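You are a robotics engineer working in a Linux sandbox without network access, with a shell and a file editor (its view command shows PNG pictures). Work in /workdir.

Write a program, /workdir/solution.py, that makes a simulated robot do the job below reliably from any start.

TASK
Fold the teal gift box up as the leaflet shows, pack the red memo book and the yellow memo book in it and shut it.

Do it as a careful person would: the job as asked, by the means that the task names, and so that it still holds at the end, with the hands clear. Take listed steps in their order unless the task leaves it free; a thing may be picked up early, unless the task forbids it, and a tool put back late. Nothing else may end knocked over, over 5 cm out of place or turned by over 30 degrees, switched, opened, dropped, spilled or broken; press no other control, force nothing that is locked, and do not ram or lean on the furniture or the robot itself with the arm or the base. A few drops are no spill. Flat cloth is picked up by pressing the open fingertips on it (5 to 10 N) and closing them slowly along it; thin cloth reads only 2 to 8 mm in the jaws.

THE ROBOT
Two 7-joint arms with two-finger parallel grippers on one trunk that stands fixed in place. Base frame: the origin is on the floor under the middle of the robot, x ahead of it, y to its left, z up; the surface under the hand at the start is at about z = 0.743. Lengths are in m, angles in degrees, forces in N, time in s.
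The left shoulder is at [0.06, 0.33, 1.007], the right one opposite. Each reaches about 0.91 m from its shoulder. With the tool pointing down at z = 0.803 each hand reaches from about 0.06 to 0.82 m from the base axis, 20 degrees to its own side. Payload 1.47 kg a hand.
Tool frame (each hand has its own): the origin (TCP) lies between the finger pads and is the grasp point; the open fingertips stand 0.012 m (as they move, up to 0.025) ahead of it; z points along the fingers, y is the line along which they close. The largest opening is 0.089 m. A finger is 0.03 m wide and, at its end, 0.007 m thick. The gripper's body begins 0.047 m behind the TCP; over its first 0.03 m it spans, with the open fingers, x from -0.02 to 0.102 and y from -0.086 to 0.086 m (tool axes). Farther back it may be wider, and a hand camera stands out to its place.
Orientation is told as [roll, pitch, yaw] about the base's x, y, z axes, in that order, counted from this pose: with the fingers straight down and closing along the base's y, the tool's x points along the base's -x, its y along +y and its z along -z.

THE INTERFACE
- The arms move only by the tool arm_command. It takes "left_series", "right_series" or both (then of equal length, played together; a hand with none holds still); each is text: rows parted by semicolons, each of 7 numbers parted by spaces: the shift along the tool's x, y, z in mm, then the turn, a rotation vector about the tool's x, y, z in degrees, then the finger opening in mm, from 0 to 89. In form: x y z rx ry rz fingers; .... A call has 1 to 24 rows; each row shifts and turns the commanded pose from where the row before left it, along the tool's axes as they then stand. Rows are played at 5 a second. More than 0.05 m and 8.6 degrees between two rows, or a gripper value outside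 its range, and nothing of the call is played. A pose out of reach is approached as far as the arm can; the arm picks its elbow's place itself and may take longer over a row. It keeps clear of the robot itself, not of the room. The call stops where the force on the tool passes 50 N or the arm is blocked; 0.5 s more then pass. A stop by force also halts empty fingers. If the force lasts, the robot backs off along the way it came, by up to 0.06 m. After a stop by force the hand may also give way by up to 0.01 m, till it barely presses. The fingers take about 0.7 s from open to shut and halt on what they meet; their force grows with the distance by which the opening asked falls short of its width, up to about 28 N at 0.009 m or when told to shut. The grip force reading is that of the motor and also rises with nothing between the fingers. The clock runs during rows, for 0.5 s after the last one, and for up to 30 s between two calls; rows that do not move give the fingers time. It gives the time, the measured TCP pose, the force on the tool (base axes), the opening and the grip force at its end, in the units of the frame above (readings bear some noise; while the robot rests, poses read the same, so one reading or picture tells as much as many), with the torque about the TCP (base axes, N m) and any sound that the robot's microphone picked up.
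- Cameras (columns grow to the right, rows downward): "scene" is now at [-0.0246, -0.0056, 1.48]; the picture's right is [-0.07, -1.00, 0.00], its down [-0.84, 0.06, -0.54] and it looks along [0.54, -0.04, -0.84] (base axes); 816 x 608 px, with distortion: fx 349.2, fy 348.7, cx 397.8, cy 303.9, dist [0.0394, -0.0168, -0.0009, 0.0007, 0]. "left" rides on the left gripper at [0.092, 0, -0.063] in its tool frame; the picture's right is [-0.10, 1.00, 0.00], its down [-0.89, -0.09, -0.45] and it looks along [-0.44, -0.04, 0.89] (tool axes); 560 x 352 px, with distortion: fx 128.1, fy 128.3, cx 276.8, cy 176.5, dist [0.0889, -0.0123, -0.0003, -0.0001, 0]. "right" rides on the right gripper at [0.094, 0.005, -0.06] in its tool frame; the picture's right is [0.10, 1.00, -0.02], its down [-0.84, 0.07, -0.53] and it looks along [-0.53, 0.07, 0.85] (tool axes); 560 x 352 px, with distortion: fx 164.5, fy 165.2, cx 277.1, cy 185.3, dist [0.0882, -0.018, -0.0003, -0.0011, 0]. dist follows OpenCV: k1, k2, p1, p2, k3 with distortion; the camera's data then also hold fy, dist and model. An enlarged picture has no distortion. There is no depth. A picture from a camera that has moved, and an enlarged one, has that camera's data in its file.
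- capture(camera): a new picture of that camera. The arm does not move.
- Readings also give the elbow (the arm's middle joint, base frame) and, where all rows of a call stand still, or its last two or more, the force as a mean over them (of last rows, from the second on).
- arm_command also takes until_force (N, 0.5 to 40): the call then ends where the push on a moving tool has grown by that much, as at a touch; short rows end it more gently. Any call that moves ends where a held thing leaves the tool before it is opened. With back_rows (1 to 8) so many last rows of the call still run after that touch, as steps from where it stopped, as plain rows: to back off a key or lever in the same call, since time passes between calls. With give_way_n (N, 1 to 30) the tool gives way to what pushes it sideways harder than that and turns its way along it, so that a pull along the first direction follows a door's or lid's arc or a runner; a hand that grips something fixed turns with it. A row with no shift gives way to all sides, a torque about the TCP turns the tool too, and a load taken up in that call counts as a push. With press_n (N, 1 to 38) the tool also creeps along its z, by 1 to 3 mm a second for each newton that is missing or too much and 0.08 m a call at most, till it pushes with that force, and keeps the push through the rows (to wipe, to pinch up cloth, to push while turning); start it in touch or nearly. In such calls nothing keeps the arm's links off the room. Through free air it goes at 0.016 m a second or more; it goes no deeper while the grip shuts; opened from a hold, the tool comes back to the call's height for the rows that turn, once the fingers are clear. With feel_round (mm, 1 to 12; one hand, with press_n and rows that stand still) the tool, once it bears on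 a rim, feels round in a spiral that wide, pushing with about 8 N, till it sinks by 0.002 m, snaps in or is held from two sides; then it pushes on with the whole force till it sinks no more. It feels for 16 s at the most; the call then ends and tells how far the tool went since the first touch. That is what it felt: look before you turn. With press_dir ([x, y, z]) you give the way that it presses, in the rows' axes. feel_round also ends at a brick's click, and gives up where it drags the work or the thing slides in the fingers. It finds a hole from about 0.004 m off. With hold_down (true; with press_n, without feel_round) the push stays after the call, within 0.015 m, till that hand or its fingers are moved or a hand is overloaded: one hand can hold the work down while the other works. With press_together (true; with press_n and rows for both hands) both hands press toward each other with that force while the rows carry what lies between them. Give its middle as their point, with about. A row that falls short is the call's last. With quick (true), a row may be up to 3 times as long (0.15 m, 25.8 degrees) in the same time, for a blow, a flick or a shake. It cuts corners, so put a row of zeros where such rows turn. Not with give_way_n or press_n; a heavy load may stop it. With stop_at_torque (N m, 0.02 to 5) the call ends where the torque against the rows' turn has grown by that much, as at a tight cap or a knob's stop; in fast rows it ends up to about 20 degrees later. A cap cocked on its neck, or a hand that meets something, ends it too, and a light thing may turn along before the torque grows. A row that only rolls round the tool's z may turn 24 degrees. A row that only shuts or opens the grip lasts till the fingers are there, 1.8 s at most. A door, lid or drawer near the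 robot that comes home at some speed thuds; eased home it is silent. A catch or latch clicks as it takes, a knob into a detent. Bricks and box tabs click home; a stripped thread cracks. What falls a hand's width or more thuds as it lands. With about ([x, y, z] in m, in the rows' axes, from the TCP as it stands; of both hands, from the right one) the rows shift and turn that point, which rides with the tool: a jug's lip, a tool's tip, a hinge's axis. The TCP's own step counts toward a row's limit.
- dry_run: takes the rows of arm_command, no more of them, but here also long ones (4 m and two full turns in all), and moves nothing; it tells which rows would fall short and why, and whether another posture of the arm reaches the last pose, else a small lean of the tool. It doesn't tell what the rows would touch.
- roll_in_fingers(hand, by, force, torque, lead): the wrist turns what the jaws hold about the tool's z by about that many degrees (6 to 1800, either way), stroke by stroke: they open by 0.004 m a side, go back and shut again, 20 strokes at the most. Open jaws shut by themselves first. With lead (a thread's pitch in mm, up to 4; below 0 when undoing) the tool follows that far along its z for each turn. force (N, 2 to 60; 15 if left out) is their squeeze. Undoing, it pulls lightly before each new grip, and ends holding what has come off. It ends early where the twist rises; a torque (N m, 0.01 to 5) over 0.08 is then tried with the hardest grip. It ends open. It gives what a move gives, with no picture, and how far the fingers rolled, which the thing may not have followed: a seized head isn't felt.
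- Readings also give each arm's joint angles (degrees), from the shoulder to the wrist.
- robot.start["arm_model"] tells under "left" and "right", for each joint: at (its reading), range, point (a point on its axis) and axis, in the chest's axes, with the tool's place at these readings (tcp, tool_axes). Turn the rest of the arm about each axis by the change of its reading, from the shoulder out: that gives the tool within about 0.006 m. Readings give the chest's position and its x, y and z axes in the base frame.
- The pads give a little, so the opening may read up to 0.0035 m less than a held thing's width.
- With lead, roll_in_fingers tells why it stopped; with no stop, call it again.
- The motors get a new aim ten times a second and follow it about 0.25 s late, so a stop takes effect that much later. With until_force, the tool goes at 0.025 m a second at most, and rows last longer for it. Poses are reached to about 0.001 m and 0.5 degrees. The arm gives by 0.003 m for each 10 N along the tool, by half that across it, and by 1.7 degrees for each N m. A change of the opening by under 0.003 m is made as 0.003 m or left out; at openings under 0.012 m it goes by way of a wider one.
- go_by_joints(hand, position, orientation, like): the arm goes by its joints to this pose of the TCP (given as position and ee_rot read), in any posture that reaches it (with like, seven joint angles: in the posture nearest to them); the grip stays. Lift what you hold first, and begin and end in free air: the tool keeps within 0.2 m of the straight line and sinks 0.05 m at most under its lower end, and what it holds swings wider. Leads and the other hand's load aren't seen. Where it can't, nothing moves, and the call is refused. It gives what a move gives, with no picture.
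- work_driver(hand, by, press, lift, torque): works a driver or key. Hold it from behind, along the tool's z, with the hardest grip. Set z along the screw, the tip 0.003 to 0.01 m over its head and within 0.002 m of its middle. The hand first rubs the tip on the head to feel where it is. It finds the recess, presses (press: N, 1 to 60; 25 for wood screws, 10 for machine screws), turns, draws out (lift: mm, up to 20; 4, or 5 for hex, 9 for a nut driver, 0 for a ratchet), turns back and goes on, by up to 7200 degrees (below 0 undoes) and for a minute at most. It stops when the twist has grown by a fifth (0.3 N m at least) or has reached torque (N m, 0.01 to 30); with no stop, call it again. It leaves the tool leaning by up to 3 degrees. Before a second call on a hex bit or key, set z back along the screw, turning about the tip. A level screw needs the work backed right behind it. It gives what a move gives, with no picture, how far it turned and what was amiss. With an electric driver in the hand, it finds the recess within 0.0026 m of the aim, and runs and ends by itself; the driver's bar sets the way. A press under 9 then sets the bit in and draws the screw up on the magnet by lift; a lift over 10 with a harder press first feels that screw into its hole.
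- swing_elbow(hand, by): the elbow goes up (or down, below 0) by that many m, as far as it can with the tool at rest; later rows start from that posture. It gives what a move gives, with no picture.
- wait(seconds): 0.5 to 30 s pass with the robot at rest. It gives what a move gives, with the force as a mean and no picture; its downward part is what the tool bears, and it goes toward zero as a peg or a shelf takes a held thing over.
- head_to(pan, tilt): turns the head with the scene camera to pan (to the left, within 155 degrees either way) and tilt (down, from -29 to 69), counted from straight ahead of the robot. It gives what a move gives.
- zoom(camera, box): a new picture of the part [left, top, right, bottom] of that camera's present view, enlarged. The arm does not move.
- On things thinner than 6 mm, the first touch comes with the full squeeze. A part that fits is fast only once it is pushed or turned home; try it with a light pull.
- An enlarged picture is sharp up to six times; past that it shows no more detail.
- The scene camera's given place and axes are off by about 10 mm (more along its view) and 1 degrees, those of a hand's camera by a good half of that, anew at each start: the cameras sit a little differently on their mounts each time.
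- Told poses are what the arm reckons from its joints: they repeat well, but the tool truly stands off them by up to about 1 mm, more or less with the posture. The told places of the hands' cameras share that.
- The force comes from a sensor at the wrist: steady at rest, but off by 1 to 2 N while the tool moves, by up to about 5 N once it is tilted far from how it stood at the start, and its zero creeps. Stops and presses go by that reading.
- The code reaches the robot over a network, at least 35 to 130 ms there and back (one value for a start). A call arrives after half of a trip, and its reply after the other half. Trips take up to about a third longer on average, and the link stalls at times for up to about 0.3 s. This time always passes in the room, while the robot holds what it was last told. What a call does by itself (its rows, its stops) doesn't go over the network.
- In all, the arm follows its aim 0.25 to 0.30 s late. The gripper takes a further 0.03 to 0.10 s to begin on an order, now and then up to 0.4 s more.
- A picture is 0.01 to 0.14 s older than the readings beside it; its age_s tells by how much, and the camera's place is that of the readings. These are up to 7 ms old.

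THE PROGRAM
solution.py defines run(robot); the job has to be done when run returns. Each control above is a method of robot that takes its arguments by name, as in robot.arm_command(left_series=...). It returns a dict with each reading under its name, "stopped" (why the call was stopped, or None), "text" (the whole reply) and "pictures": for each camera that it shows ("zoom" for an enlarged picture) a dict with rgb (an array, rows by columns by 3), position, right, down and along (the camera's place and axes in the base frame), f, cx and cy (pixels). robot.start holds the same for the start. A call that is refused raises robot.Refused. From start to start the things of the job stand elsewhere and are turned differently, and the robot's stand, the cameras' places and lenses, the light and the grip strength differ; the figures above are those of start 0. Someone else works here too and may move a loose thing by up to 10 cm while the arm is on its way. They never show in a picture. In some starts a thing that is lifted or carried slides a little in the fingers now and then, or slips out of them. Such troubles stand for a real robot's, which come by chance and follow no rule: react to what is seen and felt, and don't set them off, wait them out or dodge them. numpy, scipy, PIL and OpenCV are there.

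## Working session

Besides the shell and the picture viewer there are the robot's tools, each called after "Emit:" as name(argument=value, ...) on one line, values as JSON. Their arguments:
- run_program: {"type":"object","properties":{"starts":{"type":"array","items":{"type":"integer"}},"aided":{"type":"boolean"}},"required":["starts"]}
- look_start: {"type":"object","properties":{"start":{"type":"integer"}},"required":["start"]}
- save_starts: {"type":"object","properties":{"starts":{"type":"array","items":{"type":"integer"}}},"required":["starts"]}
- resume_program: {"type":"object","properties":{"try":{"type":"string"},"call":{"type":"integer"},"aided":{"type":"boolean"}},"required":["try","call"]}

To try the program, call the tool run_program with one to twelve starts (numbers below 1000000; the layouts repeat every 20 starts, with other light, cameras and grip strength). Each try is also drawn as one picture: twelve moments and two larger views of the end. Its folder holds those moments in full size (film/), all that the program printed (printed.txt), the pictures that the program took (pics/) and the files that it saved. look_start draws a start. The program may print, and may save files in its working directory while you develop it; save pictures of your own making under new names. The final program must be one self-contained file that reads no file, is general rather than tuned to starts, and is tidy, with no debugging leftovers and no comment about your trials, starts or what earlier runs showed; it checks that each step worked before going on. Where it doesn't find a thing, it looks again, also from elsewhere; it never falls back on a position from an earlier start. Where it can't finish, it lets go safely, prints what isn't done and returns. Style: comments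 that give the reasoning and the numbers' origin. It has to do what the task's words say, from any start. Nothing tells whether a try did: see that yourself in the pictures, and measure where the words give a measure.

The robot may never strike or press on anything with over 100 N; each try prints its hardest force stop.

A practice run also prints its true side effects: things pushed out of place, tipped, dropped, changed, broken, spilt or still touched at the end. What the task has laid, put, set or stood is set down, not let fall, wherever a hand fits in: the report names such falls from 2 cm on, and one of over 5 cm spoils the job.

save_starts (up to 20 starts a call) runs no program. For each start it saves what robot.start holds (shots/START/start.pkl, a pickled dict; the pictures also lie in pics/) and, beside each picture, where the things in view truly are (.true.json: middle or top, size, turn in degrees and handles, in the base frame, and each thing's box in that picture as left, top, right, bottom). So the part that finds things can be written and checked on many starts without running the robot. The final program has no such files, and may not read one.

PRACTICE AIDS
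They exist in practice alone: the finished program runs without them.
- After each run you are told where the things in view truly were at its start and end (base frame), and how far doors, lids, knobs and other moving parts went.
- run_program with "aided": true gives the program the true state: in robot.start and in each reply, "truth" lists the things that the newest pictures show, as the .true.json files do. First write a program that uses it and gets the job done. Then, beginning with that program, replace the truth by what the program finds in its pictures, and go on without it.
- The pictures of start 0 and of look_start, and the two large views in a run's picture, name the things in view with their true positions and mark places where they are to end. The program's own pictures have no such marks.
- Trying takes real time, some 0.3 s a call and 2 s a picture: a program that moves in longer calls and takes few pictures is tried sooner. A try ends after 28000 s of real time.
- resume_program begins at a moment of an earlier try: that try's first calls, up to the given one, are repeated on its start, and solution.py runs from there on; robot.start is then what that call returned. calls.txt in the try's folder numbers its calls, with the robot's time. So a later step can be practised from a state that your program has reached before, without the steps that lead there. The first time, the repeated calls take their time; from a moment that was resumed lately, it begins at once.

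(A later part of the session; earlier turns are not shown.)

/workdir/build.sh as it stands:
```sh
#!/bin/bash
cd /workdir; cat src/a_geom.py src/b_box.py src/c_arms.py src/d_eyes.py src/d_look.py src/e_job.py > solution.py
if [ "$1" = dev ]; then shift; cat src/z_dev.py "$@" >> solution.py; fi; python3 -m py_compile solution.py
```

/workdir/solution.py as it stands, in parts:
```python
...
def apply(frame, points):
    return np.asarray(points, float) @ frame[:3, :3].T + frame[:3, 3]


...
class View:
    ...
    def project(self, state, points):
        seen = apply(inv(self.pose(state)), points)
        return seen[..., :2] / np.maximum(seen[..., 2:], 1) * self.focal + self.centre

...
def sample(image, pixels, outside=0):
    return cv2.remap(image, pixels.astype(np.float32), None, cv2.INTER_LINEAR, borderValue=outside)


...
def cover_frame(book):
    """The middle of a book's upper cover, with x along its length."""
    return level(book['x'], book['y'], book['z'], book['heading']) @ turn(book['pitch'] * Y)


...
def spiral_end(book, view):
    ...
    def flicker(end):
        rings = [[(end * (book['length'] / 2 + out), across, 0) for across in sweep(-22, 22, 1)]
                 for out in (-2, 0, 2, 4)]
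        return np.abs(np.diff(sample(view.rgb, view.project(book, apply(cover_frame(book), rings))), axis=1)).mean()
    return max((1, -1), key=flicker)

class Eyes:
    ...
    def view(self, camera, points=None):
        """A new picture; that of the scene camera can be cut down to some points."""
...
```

```bash
cd /workdir && sed -n 1,520p solution.py
```

```text
"""Fold the teal gift box (a roll-end mailer), pack two memo books and shut it.

The folds follow the leaflet: front and back wall, the four ears, the outer
side walls, the inner walls rolled in till their tabs click, the lid's wings
and tuck flap, the lid.  The books go in as soon as the tray stands, because
folded wings hang over it and would keep the hand out.

The blank is light and slides, so one hand always holds it while the other
folds.  A jointed model of the blank is fitted to a picture after each step;
that gives the box's place and each crease's angle, and so tells whether the
step worked.  A step that did not is done again from what is seen.

Lengths are in mm, angles in degrees, forces in N; a pose is a 4 x 4 matrix.
"""
import re
from contextlib import suppress

import cv2
import numpy as np
from scipy.spatial.transform import Rotation

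X, Y, Z = np.eye(3)
LEFT, RIGHT = 1, -1       # the sign of y on that side
SIDE = {LEFT: 'left', RIGHT: 'right'}
inv = np.linalg.inv


class Trouble(Exception):
    """Something did not go as planned; the text says what."""


def check(fine, otherwise):
    if not fine:
        raise Trouble(otherwise)


# ---------------------------------------------------------------- geometry

def unit(vector):
    vector = np.asarray(vector, float)
    return vector / (np.linalg.norm(vector, axis=-1, keepdims=True) + 1e-12)


def cos_sin(angle):
    return np.cos(np.radians(angle)), np.sin(np.radians(angle))


def pose(rotation=np.eye(3), position=(0, 0, 0)):
    matrix = np.eye(4)
    matrix[:3, :3], matrix[:3, 3] = rotation, position
    return matrix


def shift(x=0.0, y=0.0, z=0.0):
    return pose(position=(x, y, z))


def turn(vector, about=(0, 0, 0)):
    """The turn by a rotation vector about a point."""
    rotation = cv2.Rodrigues(np.radians(np.asarray(vector, float)))[0]
    return pose(rotation, about - rotation @ about)


def level(x, y, z, heading):
    """The frame of a thing that lies level."""
    return shift(x, y, z) @ turn(heading * Z)


def heading_of(frame):
    return np.degrees(np.arctan2(frame[1, 0], frame[0, 0]))


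def rotation_vector(frame):
    return Rotation.from_matrix(frame[:3, :3]).as_rotvec(degrees=True)


def apply(frame, points):
    return np.asarray(points, float) @ frame[:3, :3].T + frame[:3, 3]


def apart(first, second):
    """The distance and the angle between two poses."""
    between = inv(first) @ second
    return np.linalg.norm(between[:3, 3]), np.linalg.norm(rotation_vector(between))


def sweep(start, end, step=5):
    """Even steps from start to end, both included."""
    return np.linspace(start, end, int(np.ceil(abs(end - start) / step)) + 1)


# ---------------------------------------------------------------- the blank
# Box frame: the origin is on the table under the middle of the box's floor,
# u (x) points to the lid, v (y) to the left.  The cut was measured in an
# enlarged, rectified picture of the flat blank.

CARD = 1.8                # thickness
HALF_U = 53.6             # creases of the front and back wall
HALF_V = 80.7             # creases of the outer side walls
WALL = 56.7               # height of the front and back wall
EAR_V = 78.3              # creases of the ears
RIDGE_V = 138.0           # the ridge, a narrow strip on top of a side wall, begins
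INNER_V = 142.8           # ... and ends, where the inner wall begins
FLAP_V = 198.0            # free edge of the inner wall
LID = 104.7               # depth of the lid
WING_V = 72.5             # creases of the lid's wings
RIM_U = HALF_U + WALL     # crease of the lid
TUCK_U = RIM_U + LID      # crease of the tuck flap


def cut_blank():
    """Each panel's parent and corners, anticlockwise, beginning with its crease."""
    def whole(*half):
        """A panel on the middle line, from its left half."""
        corners = [(u, -v) for u, v in half] + list(half[::-1])
        return corners[-1:] + corners[:-1]

    def mirrored(corners, u, v):
        """The same panel at another end or side, still anticlockwise from its crease."""
        corners = np.array(corners) * (u, v)
        return corners if u * v > 0 else np.roll(corners[::-1], 2, axis=0)

    def strip(half, near, far):
        return [(-half, near), (half, near), (half, far), (-half, far)]

    wall = [(HALF_U, EAR_V), (RIM_U, EAR_V)]
    notch = [(RIM_U, 11), (RIM_U - 6.5, 9), (RIM_U - 10.5, 3.5)]
    tuck = [(TUCK_U, 68.3), (244.5, 68.3), (255.5, 65.4), (263.6, 57.3), (266.5, 46.3)]
    ear = [(55.5, EAR_V), (108.5, EAR_V), (107, 103), (93, 127), (59.5, 127), (55.5, 123)]
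    wing = [(113.4, WING_V), (210.3, WING_V), (193.3, 121.3), (156.6, 121.3), (138, 109.4),
            (124.4, 96.6), (117.4, 86.4)]
    inner = [(-51, INNER_V), (51, INNER_V), (48.5, FLAP_V), (-48.5, FLAP_V)]
    panels = {'floor': (None, strip(HALF_U, -HALF_V, HALF_V)),
              'front': ('floor', mirrored(whole(*wall, *notch), -1, 1)),
              'back': ('floor', whole(*wall)),
              'lid': ('back', whole((RIM_U, WING_V), (TUCK_U, WING_V))),
              'tuck': ('lid', whole(*tuck))}
    for side, name in SIDE.items():
        for part, parent, end, corners in (
                ('front ear', 'front', -1, ear), ('back ear', 'back', 1, ear),
                ('wing', 'lid', 1, wing),
                ('outer', 'floor', 1, strip(54.3, HALF_V, RIDGE_V)),
                ('ridge', name + ' outer', 1, strip(51, RIDGE_V, INNER_V)),
                ('inner', name + ' ridge', 1, inner)):
            panels[f'{name} {part}'] = (parent, mirrored(corners, end, side))
    return {name: (parent, np.array(corners, float)) for name, (parent, corners) in panels.items()}


PANELS = cut_blank()


def panel_frames(state):
    """For each panel, the pose that takes its middle plane from the flat blank to its place.

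    A state holds the box's x, y, z and heading, and each crease's angle under
    its panel's name: 0 is flat, 90 is folded as in the finished box.
    """
    frames = {'floor': level(state['x'], state['y'], state['z'] + CARD / 2, state['heading'])}
    for name, (parent, corners) in PANELS.items():
        if parent:
            start, end = np.c_[corners[:2], [0, 0]]
            frames[name] = frames[parent] @ turn(unit(end - start) * state[name], start)
    return frames


def draw_chart():
    """The flat blank at two pixels a mm, each panel filled with its index."""
    chart = np.full((1200, 1200), -1, np.int16)
    for index, (_, corners) in enumerate(PANELS.values()):
        cv2.fillPoly(chart, [np.rint(corners * 2 + 600).astype(np.int32)], index)
    return chart


CHART = draw_chart()


def panel_at(points):
    """The index of the panel at these points of the flat blank, or -1 beside it."""
    cells = np.clip(np.rint(points * 2 + 600), 0, 1199).astype(int)
    return CHART[cells[..., 1], cells[..., 0]]


def sample_edges():
    """Points every 5 mm round each panel: its index, the point and the outward normal."""
    samples = []
    for index, (_, corners) in enumerate(PANELS.values()):
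        for start, along in zip(corners, np.roll(corners, -1, axis=0) - corners):
            count = round(np.linalg.norm(along) / 5)
            samples += [(index, start + along * (n + 0.5) / count, unit([along[1], -along[0]]))
                        for n in range(count)]
    return map(np.array, zip(*samples))


EDGE_PANEL, EDGE_POINT, EDGE_NORMAL = sample_edges()
EDGE_IS_CUT = panel_at(EDGE_POINT + EDGE_NORMAL) < 0      # as against a crease


# ---------------------------------------------------------------- the arms

DOWN = pose(np.diag([-1.0, 1.0, -1.0]))       # the tool at roll, pitch, yaw 0
HALF_FINGER = 15.0                            # a finger is 30 mm wide
SHOULDER = np.array([60, 330, 1007])          # the left one, as the robot's data give it
WRIST = 270.0                                 # behind the TCP, by the arm model
POSTURE = [0, -25, -23, 129, -10, 74, -138]   # joints with the elbow up and the wrist well bent


def tip_ahead(opening):
    """How far the fingertips stand ahead of the TCP.

    They swing on 55 mm links: 12 mm when wide open, 24 mm when shut.
    """
    return np.sqrt(55 ** 2 - (opening / 2 - 9) ** 2) - 30


def attitude(lean_x, lean_y, camera):
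    """The tool pointing down with its camera toward a heading, then leant over."""
    return turn([lean_x, lean_y, 0]) @ turn((camera + 180) * Z) @ DOWN


class Hand:
    """One arm.  A waypoint is a pair: the TCP's pose and the finger opening.

    Rows add to the pose last commanded, not to the one measured, so that pose
    is kept as aim.
    """

    def __init__(self, rig, side):
        self.rig, self.side, self.name = rig, side, SIDE[side]
        self.aim, self.opening = self.pose(), min(89.0, self.width())

    def pose(self):
        reading = self.rig.reading
        rotation = Rotation.from_euler('xyz', reading[self.name + '_ee_rot'], degrees=True)
        return pose(rotation.as_matrix(), np.array(reading[self.name + '_position']) * 1000) @ DOWN

    def width(self):
        return self.rig.reading[self.name + '_gripper_width'] * 1000

    def force(self):
        return np.array(self.rig.reading[self.name + '_wrist_force'])

    def tip(self, edge=0):
        """Where the fingertips are; for edge, see at."""
        return apply(self.pose(), [edge * HALF_FINGER, 0, tip_ahead(self.width())])

    def from_shoulder(self, point):
        return point - SHOULDER * (1, self.side, 1)

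    def slack(self, tool):
        """By how much a pose lies within easy reach.

        By the arm model, the elbow keeps clear of both its stops while the
        wrist is 230 to 700 mm from the shoulder.
        """
        distance = np.linalg.norm(self.from_shoulder(apply(tool, -WRIST * Z)))
        return min(distance - 230, 700 - distance)

    def reaches(self, tool):
        return self.slack(tool) > 0

    def is_wound_up(self):
        """The robot places the elbow itself, and may let it wander toward the joints' limits.

        That shows as an elbow half an upper arm off the upright plane through
        shoulder and wrist, or as a first joint past 100 of its 175 degrees.
        """
        reading = self.rig.reading
        across = unit(np.cross(Z, self.from_shoulder(apply(self.pose(), -WRIST * Z))))
        swing = across @ self.from_shoulder(np.array(reading[self.name + '_elbow']) * 1000)
        return abs(swing) > 150 or abs(reading[self.name + '_joint angles'][0]) > 100

    def at(self, frame, point, camera=0, lean=0, toward=90, opening=0, edge=0):
        """The waypoint that puts the fingertips at a point of a level frame.

        It is written for the left hand and mirrored for the right one, so y and
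        a heading of 90 mean "to this hand's own side".  camera is the heading of
        the hand's camera side and toward that of its lean; edge 1 or -1 takes
        the tip's edge on or opposite the camera side instead of its middle.
        """
        cos, sin = cos_sin(self.side * toward)
        tool = attitude(-sin * lean, cos * lean, self.side * camera)
        back = shift(-edge * HALF_FINGER, 0, -tip_ahead(opening))
        return frame @ shift(point[0], self.side * point[1], point[2]) @ tool @ back, opening

    def moved(self, by):
        """The present waypoint, shifted along the base's axes."""
        return shift(*by) @ self.aim, self.opening

    def angles(self, tool):
        """The inverse of attitude.

        The camera's heading is cut behind the hand's outer side, where the
        wrist's range ends, so that turns always take the way that it can go.
        """
        axis = np.cross(-Z, tool[:3, 2])
        lean = unit(axis) * np.degrees(np.arctan2(np.linalg.norm(axis), -tool[2, 2]))
        camera = (self.side * heading_of(turn(-lean) @ tool) + 230) % 360 - 230
        return np.array([lean[0], lean[1], self.side * camera])

    def rows(self, way, step):
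        """The way cut into rows of at most step mm and 8 of the 8.6 degrees allowed."""
        rows, (start, opened) = [], (self.aim, self.opening)
        for end, opening in way:
            first = np.r_[start[:3, 3], self.angles(start), opened]
            change = np.r_[end[:3, 3], self.angles(end), opening] - first
            count = max(np.linalg.norm(change[:3]) / step, apart(start, end)[1] / 7.6,
                        np.linalg.norm(change[3:6]) / 8, 1)
            for part in np.linspace(0, 1, int(count + 0.999) + 1)[1:]:
                row = first + part * change
                rows.append((shift(*row[:3]) @ attitude(*row[3:6]), row[6]))
            start, opened = end, opening
        return rows

    def series(self, rows):
        """Rows as text.  The robot rounds to 0.1, so each row makes up for the one before."""
        lines = []
        for target, self.opening in rows:
            change = inv(self.aim) @ target
            move, spin = change[:3, 3], rotation_vector(change)
            limit = max(1, np.linalg.norm(move) / 49, np.linalg.norm(spin) / 8.5)
            move, spin = (move / limit).round(1), (spin / limit).round(1)
            lines.append(' '.join(f'{number:.1f}' for number in (*move, *spin, self.opening)))
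            self.aim = self.aim @ shift(*move) @ turn(spin)
        return '; '.join(lines)

    def go(self, *way, **options):
        return self.rig.move({self: way}, **options)

    def unwind(self, tool):
        """Go to a pose in free air and arrive in the working posture."""
        orientation = Rotation.from_matrix((tool @ DOWN)[:3, :3]).as_euler('xyz', degrees=True)
        self.rig.call('go_by_joints', hand=self.name, position=(tool[:3, 3] / 1000).tolist(),
                      orientation=orientation.tolist(), like=POSTURE)
        self.aim = self.pose()

    def grip(self, *openings):
        """One row for each opening; repeats give the fingers time."""
        self.go(*[(self.aim, opening) for opening in openings])

    def touch_down(self, depth, force=2):
        """Sink at 7.5 mm a second, as a stop comes 0.3 s late; True if something was touched."""
        return self.go(self.moved(-depth * Z), step=1.5, until_force=force)

    def press_down(self, force, brace=0):
        """Press and keep pressing while the other hand works.

        The loaded arm bends away from its shoulder and drags at the card with
        all the friction that the table has.  So the hand then draws back, by
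        its stiffness of about 1 N a mm, till it feels only the force brace.
        """
        free, down = self.force(), (self.aim[:3, :3].T @ -Z).tolist()
        back = np.zeros(3)
        for _ in range(2):
            self.go(*[self.moved(back * part) for part in (0.3, 0.7, 1, 1)],
                    press_n=force, hold_down=True, press_dir=down)
            self.aim = self.pose()
            back = (self.force() - free - brace) * (1, 1, 0)

    def lift(self, height):
        """Rise from a press, after which the robot's aim is not the one last told."""
        self.aim = self.pose()
        self.go(self.moved(height * Z), step=10)
        self.aim = self.pose()


class Rig:
    """The robot: its two hands, its latest readings and the clicks it has heard."""

    def __init__(self, robot):
        self.robot, self.reading, self.clicks = robot, robot.start, 0
        self.hands = {side: Hand(self, side) for side in SIDE}

    def call(self, control, **arguments):
        try:
            reply = getattr(self.robot, control)(**arguments)
        except self.robot.Refused as refusal:
            for hand in self.hands.values():
                hand.aim = hand.pose()
            raise Trouble(f'{control} was refused: {refusal}') from refusal
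        if 'left_position' in reply:
            self.reading = reply
        for heard in re.findall(r'heard:(.*)', reply['text']):
            self.clicks += heard.count('click')
        return reply

    def wait(self, seconds):
        self.call('wait', seconds=seconds)

    def move(self, ways, step=30, **options):
        """Play the hands' ways together, 24 rows a call; True if until_force ended the move."""
        plans = {hand: hand.rows(way, step) for hand, way in ways.items()}
        length = max(map(len, plans.values()))
        for rows in plans.values():
            rows += rows[-1:] * (length - len(rows))
        done = alarms = 0
        while done < length:
            series = {hand.name + '_series': hand.series(rows[done:done + 24])
                      for hand, rows in plans.items()}
            reply = self.call('arm_command', **series, **options)
            why = reply['stopped'] or ('out of reach' if 'out of reach' in reply['text'] else '')
            if not why:
                done += 24
                continue
            for hand in plans:
                hand.aim = hand.pose()      # as the robot does after a stop
            if 'as much as was asked' in why:
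                return True
            # The alarm for a lost load also sounds when a hand merely stops
            # pressing, so go on; whoever carries something checks the grip.
            alarms += 1
            if 'held thing' not in why or alarms > 3:
                raise Trouble(f'the arm stopped: {why}')
            row = re.search(r'row (\d+)', why)
            done = min(length - 1, done + (int(row.group(1)) - 1 if row else 23))
        return False


# ---------------------------------------------------------------- seeing

GOOD_MATCH = 0.6      # share of the outline that has to be found; over the dark floor or under a board it isn't


def mount(camera):
    """The state's keys for the six errors of a camera's told pose."""
    return [(camera, axis) for axis in range(6)]


class View:
    """An enlarged, and thus undistorted, picture."""

    def __init__(self, camera, picture):
        self.camera = camera
        self.rgb = cv2.GaussianBlur(picture['rgb'].astype(np.float32), (0, 0), 0.7)
        axes = np.stack([picture[axis] for axis in ('right', 'down', 'along')], axis=1)
        self.told = pose(axes, np.array(picture['position']) * 1000)
        self.focal, self.centre = picture['f'], np.array([picture['cx'], picture['cy']])
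        # Above zero on the card, in light or shade; below it on wood and on grey.
        red, green, blue = cv2.split(self.rgb)
        self.teal = (green + blue) / 2 - 1.3 * red - 2
        self.hidden = np.zeros(self.teal.shape, np.float32)

    def pose(self, state):
        """The camera's told pose, put right by the errors of its mount."""
        error = [state[key] for key in mount(self.camera)]
        return self.told @ shift(*error[:3]) @ turn(error[3:])

    def project(self, state, points):
        seen = apply(inv(self.pose(state)), points)
        return seen[..., :2] / np.maximum(seen[..., 2:], 1) * self.focal + self.centre

    def rays(self, state, pixels):
        seen = np.c_[(pixels - self.centre) / self.focal, np.ones(len(pixels))]
        return unit(seen) @ self.pose(state)[:3, :3].T

    def from_above(self, state, image, frame, half, cell):
        """The image as it lies on a frame's plane; rows run along its x, columns along its y."""
        steps = np.arange(-half, half + cell / 2, cell)
        grid = np.stack(np.meshgrid(steps, steps, [0], indexing='ij'), axis=-1)[:, :, 0]
        return sample(image, self.project(state, apply(frame, grid)))


def sample(image, pixels, outside=0):
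    return cv2.remap(image, pixels.astype(np.float32), None, cv2.INTER_LINEAR, borderValue=outside)


def edge_points(state, faces):
    """The edge samples in the base frame, each on the given face (1 or -1) of its panel."""
    frames = np.array(list(panel_frames(state).values()))[EDGE_PANEL]
    flat = np.c_[EDGE_POINT, faces * CARD / 2]
    return np.einsum('nij,nj->ni', frames[:, :3, :3], flat) + frames[:, :3, 3]


class Outline:
    """Where a state says that teal should end in a view, and how far off it really does.

    The edge is looked for within reach mm of each sample.  match is the share
    of the samples that should show which have found it.
    """

    def __init__(self, state, view, reach):
        frames = np.array(list(panel_frames(state).values()))
        eye = view.pose(state)[:3, 3]
        eyes = np.einsum('kji,kj->ki', frames[:, :3, :3], eye - frames[:, :3, 3])     # as each panel sees it
        self.view, self.faces = view, np.sign(eyes[EDGE_PANEL, 2])
        points = edge_points(state, self.faces)
        distance = np.linalg.norm(points - eye, axis=1)
        self.pixels = view.project(state, points)
        self.scale = view.focal / max(np.median((points - eye) @ view.told[:3, 2]), 50)     # pixels a mm
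        along = np.einsum('nij,nj->ni', frames[EDGE_PANEL, :3, :2], EDGE_NORMAL[:, ::-1] * (-1, 1))
        along = unit(view.project(state, points + along) - self.pixels)
        self.normals = along[:, ::-1] * (-1, 1) * self.faces[:, None]

        def depth(pixels):
            """How far off another panel than the sample's own shows at these pixels."""
            rays = view.rays(state, pixels) @ frames[:, :3, :3]
            far = -eyes[:, None, 2] / (rays[..., 2] + 1e-12)
            hit = panel_at(eyes[:, None, :2] + far[..., None] * rays[..., :2])
            own = np.arange(len(frames))[:, None]
            return np.where((hit == own) & (own != EDGE_PANEL), far, np.inf).min(axis=0)

        # In front of another panel an edge shows only by its brown cut face,
        # and only if that is over a pixel wide.  Ears vanish in a rolled wall.
        toward = (eyes[EDGE_PANEL, :2] - EDGE_POINT) / distance[:, None]
        brown = EDGE_IS_CUT & ((toward * EDGE_NORMAL).sum(axis=1) * CARD * self.scale > 1.5)
        free = np.isinf(depth(self.pixels + 2.5 * self.scale * self.normals))
        covered = (depth(self.pixels) < distance - 3) | (sample(view.hidden, self.pixels[None], 1)[0] > 0)
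        buried = np.array([name.endswith('ear') and state[name.split()[0] + ' inner'] > 45
                           for name in PANELS])
        self.shown = (free | brown) & ~covered & ~buried[EDGE_PANEL]

        self.off = self.nearest_ends(int(reach * self.scale + 1)) / self.scale
        self.found = self.shown & np.isfinite(self.off)
        self.hits = np.sum(1 - np.abs(self.off[self.found]) / reach)
        self.match = self.found.sum() / max(self.shown.sum(), 1)

    def nearest_ends(self, reach):
        """How many pixels outside each sample the teal ends; infinite where it doesn't.

        An edge is blurred over up to 4 pixels each way.  It is put halfway
        between the colours on its two sides, so that a colour cast cannot shift it.
```

```bash
cd /workdir && python3 - <<'E'
import glob
old="""        return np.abs(np.diff(sample(view.rgb, view.project(book, apply(cover_frame(book), rings))), axis=1)).mean()
"""
new="""        colours = sample(view.rgb, view.project(book, apply(cover_frame(book), rings)))
        return np.abs(np.diff(colours, axis=1)).mean()
"""
for f in glob.glob('src/*.py'):
    s=open(f).read()
    if old in s: open(f,'w').write(s.replace(old,new)); print(f)
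E
./build.sh; sed -n 520,1000p solution.py
```

```text
src/d_eyes.py
        between the colours on its two sides, so that a colour cast cannot shift it.
        """
        offsets = np.arange(-reach, reach + 1)
        lines = [self.pixels[:, None] + (offsets[:, None] + out) * self.normals[:, None] for out in (-4, 0, 4)]
        within, teal, beyond = (sample(self.view.teal, line, 1) for line in lines)
        teal -= np.where((within > 0) & (beyond < 0), (within + beyond) / 2, 0)
        inside, outside = teal[:, :-1], teal[:, 1:]
        ends = offsets[:-1] + inside / (inside - outside + 1e-9)
        ends = np.where((inside > 0) & (outside <= 0), ends, np.inf)
        return ends[np.arange(len(ends)), np.abs(ends).argmin(axis=1)]

    def moved(self, state):
        """By how many mm the outline of another state lies outside this one."""
        pixels = self.view.project(state, edge_points(state, self.faces))
        return ((pixels - self.pixels) * self.normals).sum(axis=1)[self.found] / self.scale


def fit(state, views, spread, reaches, kind=Outline):
    """Gauss-Newton on the outline, one round for each of the narrowing reaches.

    spread names the free entries and how far off they may be.  Samples that
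    lie more than a quarter of the reach off count less and less (Cauchy
    weights), and as neighbours err alike, four of them count as one.
    """
    prior, state, sigma = state, dict(state), np.array(list(spread.values()), float)
    for reach in reaches:
        outlines = [kind(state, view, reach) for view in views]
        off = np.concatenate([outline.off[outline.found] for outline in outlines])
        slopes = np.array([np.concatenate([outline.moved({**state, key: state[key] + 0.01})
                                           for outline in outlines]) * 100 for key in spread])
        back, change = np.array([prior[key] - state[key] for key in spread]), 0 * sigma
        for _ in range(4):
            weighted = slopes / ((reach / 4) ** 2 + (off - change @ slopes) ** 2) / 4
            change = np.linalg.solve(weighted @ slopes.T + np.diag(sigma ** -2),
                                     weighted @ off + back / sigma ** 2)
        for key, amount in zip(spread, change):
            state[key] += amount
    return state


def track(state, view, creases):
    """The state that fits a view best, with the box's place and these creases free."""
    def refined(start, reaches):
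        spread = {name: 8 if abs(start[name]) > 5 else 1 for name in creases}     # untouched ones stay flat
        return fit(start, [view], {'x': 8, 'y': 8, 'heading': 4, **spread}, reaches)

    # A fold that has failed lies too far off for the fit.  So each folded
    # crease is also swung through its range, and takes another angle where
    # that explains clearly more of the outline.
    state = refined(state, (20, 14, 10, 7, 5, 3))
    for name in [name for name in creases if state[name] > 5 or name == 'lid']:
        now = Outline(state, view, 5)
        gains = {}
        for angle in sweep(0, 130, 4):
            other = Outline({**state, name: angle}, view, 5)
            gains[angle] = other.hits - now.hits - max(0, other.shown.sum() - now.shown.sum()) / 2
        if max(gains.values()) > 3:
            state = refined({**state, name: max(gains, key=gains.get)}, (7, 5, 3))
    return refined(state, (3, 2))


def search(state, view, turns):
    """The box's rough place: its shape, cast on the table, is slid over the teal in a wide view."""
    cell, half = 4, 720       # takes in all that the arms can reach
    table = shift(state['x'], state['y'], state['z'])
    seen = view.from_above(state, (view.teal > 0).astype(np.float32), table, half, cell)
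    found = []
    for angle in turns:
        guess = {**state, 'heading': state['heading'] + angle}
        shape = np.zeros_like(view.teal)
        for name, frame in panel_frames(guess).items():
            corners = apply(frame, PANELS[name][1] @ np.eye(2, 3))
            cv2.fillPoly(shape, [np.rint(view.project(state, corners)).astype(np.int32)], 1)
        shape = view.from_above(state, shape, table, 320, cell)     # the blank ends 270 mm from its origin
        shape = 3 * shape - 2 * cv2.dilate(shape, np.ones((13, 13)))      # teal round it counts against
        merits = cv2.filter2D(seen, -1, shape, borderType=cv2.BORDER_CONSTANT)
        _, merit, _, (column, row) = cv2.minMaxLoc(merits)
        guess.update(x=state['x'] + row * cell - half, y=state['y'] + column * cell - half)
        found.append((merit, guess))
    return max(found, key=lambda entry: entry[0])[1]


def find_table_edge(state, view):
    """A frame on the table's front edge: the line where bright wood gives way to the dark floor.

    The contrast is capped, so that a line counts by its length and not by a few
    dark spots; the second, nearer comparison makes the peak sharp.
    """
    light = np.log(view.rgb[..., 0] + 20)
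    along = np.outer(state['y'] + sweep(-400, 400, 10), Y)
    found = []
    for heading in sweep(-15, 15, 1):
        for x in state['x'] - sweep(50, 320, 3):
            edge = level(x, 0, state['z'], heading)
            on, off = sample(light, view.project(state, apply(edge, [along + 5 * X, along - 20 * X])))
            near = sample(light, view.project(state, apply(edge, [along - 5 * X])))[0]
            found.append((np.minimum(on - off, 0.7).mean() + np.minimum(on - near, 0.2).mean(), edge))
    return max(found, key=lambda entry: entry[0])[1]


SPIRAL = 8      # a book's spiral stands out from its cover by this much


def cover_colour(view, colour):
    """How red or how yellow each pixel is."""
    red, green, blue = cv2.split(view.rgb)
    return red - np.maximum(green, blue) if colour == 'red' else np.minimum(red, green) - blue


def cover_frame(book):
    """The middle of a book's upper cover, with x along its length."""
    return level(book['x'], book['y'], book['z'], book['heading']) @ turn(book['pitch'] * Y)


class Cover:
    """Like Outline, for the four edges of a book's cover: where its colour falls off most steeply."""

    ALONG = np.linspace(-0.4, 0.4, 12)        # short of the corners
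    OUTWARD = np.repeat([X, Y, -X, -Y], len(ALONG), axis=0)
    RIM = OUTWARD / 2 + np.cross(Z, OUTWARD) * np.tile(ALONG, 4)[:, None]

    def __init__(self, book, view, reach):
        self.view, self.pixels = view, self.edges(book, view)
        along = self.edges(book, view, np.cross(Z, self.OUTWARD)) - self.pixels
        self.scale = np.linalg.norm(along, axis=1).mean()
        self.normals = unit(along)[:, ::-1] * (-1, 1)
        offsets = sweep(-reach - 1, reach + 1, 0.25)
        colour = sample(cover_colour(view, book['colour']),
                        self.pixels[:, None] + self.scale * offsets[:, None] * self.normals[:, None])
        fall = colour[:, :-8] - colour[:, 8:]     # over 2 mm
        self.off = offsets[4:-4][fall.argmax(axis=1)]
        self.found = fall.max(axis=1) > max(6, 0.1 * np.median(colour[:, 0]))     # more than grain
        self.match = np.mean(self.found & (np.abs(self.off) < 1.5))

    def edges(self, book, view, step=0):
        rim = self.RIM * (book['length'], book['width'], 0)
        return view.project(book, apply(cover_frame(book), rim + step))

    def moved(self, book):
        return ((self.edges(book, self.view) - self.pixels) * self.normals).sum(axis=1)[self.found] / self.scale


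def spot_book(state, view, colour, around):
    """A first guess at a book, as a state like that of the box.

    Wood is yellowish too, but only a cover is a frame of its colour, round a
    picture, with less of the colour both inside and outside.  Covers measure
    about 84 x 55 mm and lie 25 mm up: 9 of the board and 16 of the book.
    """
    cell, half = 3, 450
    plane = shift(around[0], around[1], state['z'] + 25)
    seen = view.from_above(state, cover_colour(view, colour), plane, half, cell)
    grid = np.stack(np.meshgrid(*[sweep(-66, 66, cell)] * 2, [0], indexing='ij'), axis=-1)[:, :, 0]
    found = []
    for heading in sweep(0, 170, 10):
        size = np.abs(apply(turn(-heading * Z), grid)[..., :2] / (42, 27)).max(axis=-1)
        zones = (size < 0.5, (size > 0.7) & (size < 0.95), (size > 1.1) & (size < 1.3))
        inside, frame, outside = (cv2.filter2D(seen, -1, zone / zone.sum()) for zone in zones)
        merits = np.maximum(frame - inside, 0) * np.maximum(frame - outside, 0)
        _, merit, _, (column, row) = cv2.minMaxLoc(merits)
        found.append((merit, heading, *apply(plane, (row * cell - half, column * cell - half, 0))))
    _, heading, x, y, z = max(found)
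    return {**state, 'colour': colour, 'x': x, 'y': y, 'z': z, 'heading': heading, 'pitch': 0,
            'length': 84, 'width': 55}


def spiral_end(book, view):
    """1 or -1: the end of the cover along which the rings make the picture flicker."""
    def flicker(end):
        rings = [[(end * (book['length'] / 2 + out), across, 0) for across in sweep(-22, 22, 1)]
                 for out in (-2, 0, 2, 4)]
        colours = sample(view.rgb, view.project(book, apply(cover_frame(book), rings)))
        return np.abs(np.diff(colours, axis=1)).mean()
    return max((1, -1), key=flicker)


class Eyes:
    """What is known of the box, the table and the books, kept up by looking."""

    def __init__(self, rig):
        self.rig = rig
        # The search is centred on the space in front of the robot, at the table's nominal height.
        self.state = {'x': 450.0, 'y': 0.0, 'z': 743.0, 'heading': 0.0}
        self.creases = [name for name in PANELS if name != 'floor']       # those that can still move
        self.state.update({name: 0.0 for name in self.creases})
        self.whole = {camera: View(camera, picture) for camera, picture in rig.reading['pictures'].items()}
        self.table_edge, self.books = None, {}

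    def box(self):
        return level(*[self.state[key] for key in ('x', 'y', 'z', 'heading')])

    def expect(self, box=None, **angles):
        """What a move should have brought about; the next fit begins there."""
        if box is not None:
            self.state.update(x=box[0, 3], y=box[1, 3], heading=heading_of(box))
        self.state.update(angles)

    def view(self, camera, points=None):
        """A new picture; that of the scene camera can be cut down to some points."""
        whole = self.whole[camera]
        low, high = np.zeros(2), np.array(whole.teal.shape[::-1])
        if points is not None:
            pixels = whole.project(self.state, points)
            low, high = np.clip([pixels.min(axis=0) - 20, pixels.max(axis=0) + 20], low, high)
        reply = self.rig.call('zoom', camera=camera, box=[int(number) for number in (*low, *high)])
        view = View(camera, reply['pictures']['zoom'])
        if camera == 'scene':
            for hand in self.rig.hands.values():
                self.mark_hidden(view, hand)
        return view

    def mark_hidden(self, view, hand):
        """Cover a hand with balls in its tool frame: the fingers, the body, the camera and the rear block."""
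        balls = [(0, side * (hand.width() / 2 + y), z, radius) for side in (1, -1)
                 for y, z, radius in ((3, 12, 20), (8, -12, 22), (18, -38, 26))]
        balls += [(0, 0, z, 54) for z in sweep(-80, -280, 25)]
        balls += [(92, 0, -63, 25), (70, 0, -85, 16), (-70, 0, -110, 36)]
        for *centre, radius in balls:
            centre = apply(hand.pose(), centre)
            size = radius * view.focal / apply(inv(view.told), centre)[2]
            cv2.circle(view.hidden, view.project(self.state, centre).astype(int).tolist(), int(size), 1, -1)

    def box_view(self):
        return self.view('scene', edge_points({**self.state, 'lid': 0}, 0 * EDGE_PANEL))

    def table_view(self):
        """The part of the table from which the right hand can fetch a book."""
        return self.view('scene', [(x, y, self.state['z']) for x in (280, 800) for y in (-440, 320)])

    def find_blank(self):
        """Find the flat blank, turning the head if need be; gives the picture that shows it."""
        self.state.update({key: 0.0 for camera in self.whole for key in mount(camera)})
        for pan in (None, 0, 30, -30):
            if pan is not None:
                self.rig.call('head_to', pan=pan, tilt=55)
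                reply = self.rig.call('capture', camera='scene')
                self.whole['scene'] = View('scene', reply['pictures']['scene'])
            view = self.view('scene')
            state = search(self.state, view, sweep(-180, 175))
            state = fit(state, [view], {'x': 20, 'y': 20, 'z': 10, 'heading': 5}, (12, 8, 5, 4))
            if Outline(state, view, 4).match > GOOD_MATCH:
                self.state = state
                return view
        raise Trouble('the flat box was not found')

    def calibrate(self, views, wide, z_spread):
        """Fit the blank's place and the cameras' mounts to all views at once.

        The spreads are the stated errors: 10 mm (more along the view) and 1
        degree for the scene camera, a good half of that for a hand's.
        """
        spread = {'x': 30, 'y': 30, 'z': z_spread, 'heading': 3}
        for camera in self.whole:
            errors = np.array([10, 10, 15, 1, 1, 1]) * (1 if camera == 'scene' else 0.6)
            spread.update(zip(mount(camera), errors))
        state = fit(self.state, views, spread, (60, 45, 30, 20, 12, 8, 5, 3, 2, 2))
        check(min(Outline(state, view, 3).match for view in views) > GOOD_MATCH,
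              'the cameras disagree about the box')
        self.state, self.table_edge = state, find_table_edge(state, wide)

    def look(self):
        """Bring the box's state up to date.  If it fits poorly, the box may have been moved: search anew."""
        for _ in range(2):
            view = self.box_view()
            state = track(self.state, view, self.creases)
            if Outline(state, view, 2).match < 0.8:
                self.state = search(self.state, self.view('scene'), sweep(-60, 60))
                view = self.box_view()
                state = max(state, track(self.state, view, self.creases),
                            key=lambda guess: Outline(guess, view, 2).hits)
            if Outline(state, view, 2).match > GOOD_MATCH:
                self.state = state
                return
        raise Trouble('the box cannot be made out')

    def see_book(self, colour, view):
        """The book, if about two of its four edges show in this view."""
        book = spot_book(self.state, view, colour, (540, -60))        # the middle of table_view
        book = fit(book, [view], {'x': 5, 'y': 5, 'heading': 8, 'length': 5, 'width': 4}, (7, 5, 3), Cover)
        if Cover(book, view, 4).match < 0.45:
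            return None
        self.books[colour] = book
        return book

    def room(self, frame, points):
        """How near these points of a frame come to the middle of a book that is still to be packed."""
        return min([np.linalg.norm(apply(frame, points)[:, :2] - (book['x'], book['y']), axis=1).min()
                    for book in self.books.values()], default=np.inf)


# ---------------------------------------------------------------- the job
# Measured on this card: a crease that is held for 8 s keeps about 0.6 of its
# fold, and a longer hold adds nothing; so a right angle takes a fold of about
# 147 degrees.  Friction is 0.5 between finger and card and 0.35 between card
# and table, so a fingertip that presses on the blank takes it along.
# Open fingers yield to a push from the side, so the jaws push shut.

DWELL = 8             # seconds
LOW = 52              # lean of a hand that pushes from the side; past 55 the forearm nears the table
INWARD = -90          # camera heading: toward the other hand
BOARD = 100           # the books' board ends within this of the middle of a book
SQUEEZE = -8          # jaws told to close so far into a book hold it with about 26 N
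ATTEMPTS = 4          # at each step
BOOKS = ('red', 'yellow')


class Job:
    def __init__(self, robot):
        self.rig = Rig(robot)
        self.hands = self.rig.hands
        self.eyes = Eyes(self.rig)
        self.place = None         # where the box is to be worked on
        self.holding = None       # kind and side of the present hold
        self.book = None          # the book that is being packed
        self.taken_from = None    # the hand's pose as it gripped that book
        self.packed = []
        self.pile = CARD          # how high the next book will lie
        self.failures = 0         # of the present step

    @property
    def box(self):
        return self.eyes.box()

    def angle(self, name):
        return self.eyes.state[name]

    def check_crease(self, name, expected, least):
        self.eyes.expect(**{name: expected})
        self.eyes.look()
        check(self.angle(name) > least, f'the {name} crease stands at {self.angle(name):.0f} degrees')

    def check_unmoved(self):
        before = self.box
        self.eyes.look()
        check(apart(before, self.box)[0] < HALF_FINGER, 'the box has moved')

    # ---- resting and holding

    def home(self, hand):
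        """Beside the box, above the books and leaning out of the scene camera's sight of it."""
        return hand.at(self.place, (-10, 260, 140), 0, 45)

    def aside(self, hand):
        """High and far out: the whole table shows, and there is room to change posture."""
        return hand.at(shift(z=self.box[2, 3]), (380, 500, 260), -120)

    def go_home(self, hand, *way):
        hand.go(*way, self.home(hand))
        if apart(hand.aim, hand.pose())[0] > 3:       # nothing bends the arm here, so the aim has drifted
            hand.aim = hand.pose()
        if hand.is_wound_up():
            hand.unwind(self.aside(hand)[0])
            hand.go(self.home(hand))

    def back_out(self):
        """Free both hands from wherever a step broke off, the one that holds the box last."""
        if self.place is None:
            for hand in self.hands.values():
                hand.lift(max(self.box[2, 3] + 100 - hand.tip()[2], 0))
            return
        holder = self.holding[1] if self.holding else LEFT
        for hand in self.hands[-holder], self.hands[holder]:
            if hand.side == holder:
                self.let_go()
            hand.aim = hand.pose()
            if apart(hand.aim, self.home(hand)[0])[0] > 30:
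                if hand.side == RIGHT and self.has_book():
                    self.set_book_back()
                if hand.width() > CARD / 3:
                    hand.grip(*[min(hand.width() + 16, 89)] * 3)
                with suppress(Trouble):       # back along the fingers, as far as the arm can
                    hand.go((hand.aim @ shift(z=-110), hand.opening), step=10)
            try:
                self.go_home(hand)
            except Trouble:
                hand.unwind(self.aside(hand)[0])
                self.go_home(hand)

    def hold(self, kind, side):
        """Hold the box with one hand, by what is at hand at this stage.

        The upright front 'wall' and 'lid' are pinched.  The 'floor', a side
        'flap', the 'flat lid' and the front wall's 'rim' are pressed down.
        """
        if self.holding == (kind, side):
            return
        if self.holding:
            self.let_go()
            self.check_unmoved()
        hand, box = self.hands[side], self.box
        if kind in ('wall', 'lid'):
            grip = self.wall_grip(hand, box, self.angle('front')) if kind == 'wall' else self.lid_grip(hand)
            hand.go((grip @ shift(z=-120), 36), (grip, 36))
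            self.holding = kind, side
            self.pinch(hand)
        else:
            if kind == 'rim':
                way = [hand.at(box, (-62, v, z), 0, LOW) for v, z in ((160, 100), (45, 80), (45, 68))]
                force = 20        # holds against 7 N; folding the lid takes 4
            else:
                # Nearly the 38 N that the robot allows, as prying pushes with 12 N.
                # On a flap there is room for open fingers, which also stop it turning.
                u, v, lean, opening, force = {'floor': (5, 66, 55, 0, 36), 'flap': (0, 175, 40, 80, 36),
                                              'flat lid': (200, 55, 45, 0, 34)}[kind]
                way = [hand.at(box, (u, out, z), INWARD, lean, opening=opening, edge=-1)
                       for out, z in ((230, 110), (v, 50), (v, 8))]
            hand.go(*way)
            self.holding = kind, side
            hand.touch_down(15)
            hand.press_down(force, brace=4 * box[:3, 0] if kind == 'floor' else 0)    # against the prying
        self.check_unmoved()

    def let_go(self):
        if not self.holding:
            return
        (kind, side), self.holding = self.holding, None
        hand = self.hands[side]
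        if kind in ('wall', 'lid'):
            hand.grip(14, 20, 20)
            hand.aim = hand.pose()        # any stop of the other hand has reset this one's aim too
            hand.go((hand.aim @ shift(z=-110), 20))
        else:
            hand.lift(25)
            across = self.box[:3, 1]      # leave sideways, along the walls that now stand
            away = across @ (self.home(hand)[0] - hand.aim)[:3, 3]
            hand.go(hand.moved(away * across + 40 * Z))
        self.go_home(hand)

    @staticmethod
    def pinch(hand):
        hand.grip(*sweep(hand.opening, 13, 8), 0, 0, 0)       # gently, but under 12 mm it takes one step
        check(CARD / 3 < hand.width() < 5, 'the fingers missed the card')

    def wall_grip(self, hand, box, angle):
        """On the front wall between its notch and its ear, and above any packed book."""
        wall = box @ turn((angle - 90) * Y, (-HALF_U, 0, 0))
        return hand.at(wall, (-HALF_U, 38, 39) if self.packed else (-HALF_U, 35, 33), INWARD, 35)[0]

    def lid_frame(self):
        """On the middle of the lid's crease, with z up the open lid."""
        return panel_frames(self.eyes.state)['lid'] @ shift(RIM_U) @ turn(90 * Y)

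    def lid_grip(self, hand):
        """Slantwise through the corner between the wing and the tuck flap."""
        return hand.at(self.lid_frame(), (0, 60, 66), INWARD, 48)[0]

    # ---- getting ready

    def survey(self):
        """Find the blank to a millimetre, and the table and the books.

        The scene camera alone is 10 mm off.  A hand camera's error turns with
        the hand, so views under three headings tell it from the blank's place.
        Heights are what cameras tell worst, so the table's is taken by touch.
        """
        hands = self.hands.values()
        for hand in hands:
            hand.unwind(self.aside(hand)[0])
        wide, table = self.eyes.find_blank(), self.eyes.table_view()
        views = [self.eyes.box_view()]
        x, y, z = self.box[:3, 3]
        above = shift(min(x, 500), y, z)      # no farther than both upright hands reach
        for camera in (-150, -75, 0):
            self.rig.move({hand: [hand.at(above, (10, 170, 170), camera)] for hand in hands})
            views += [self.eyes.view(hand.name) for hand in hands]
        self.eyes.calibrate(views, wide, z_spread=20)
        self.rig.move({hand: [hand.at(self.box, (*self.flap_spot(hand, self.box), 20))] for hand in hands})
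        check(all([hand.touch_down(40) for hand in hands]), 'the table was not felt')
        self.eyes.state['z'] = np.mean([hand.tip()[2] for hand in hands]) - CARD
        self.rig.move({hand: [hand.moved(60 * Z), hand.at(shift(x, y, z), (20, 240, 140), 0, 45)]
                       for hand in hands})
        self.eyes.calibrate(views + [self.eyes.box_view()], wide, z_spread=0.01)
        for colour in BOOKS:
            if not self.eyes.see_book(colour, table):
                self.find_book(colour)
        self.place = self.work_place()

    def flap_spot(self, hand, *places):
        """A spot on this hand's side of the blank, over the table and within reach in all these places."""
        def margin(spot):
            tools = [hand.at(place, (*spot, 0))[0] for place in places]
```

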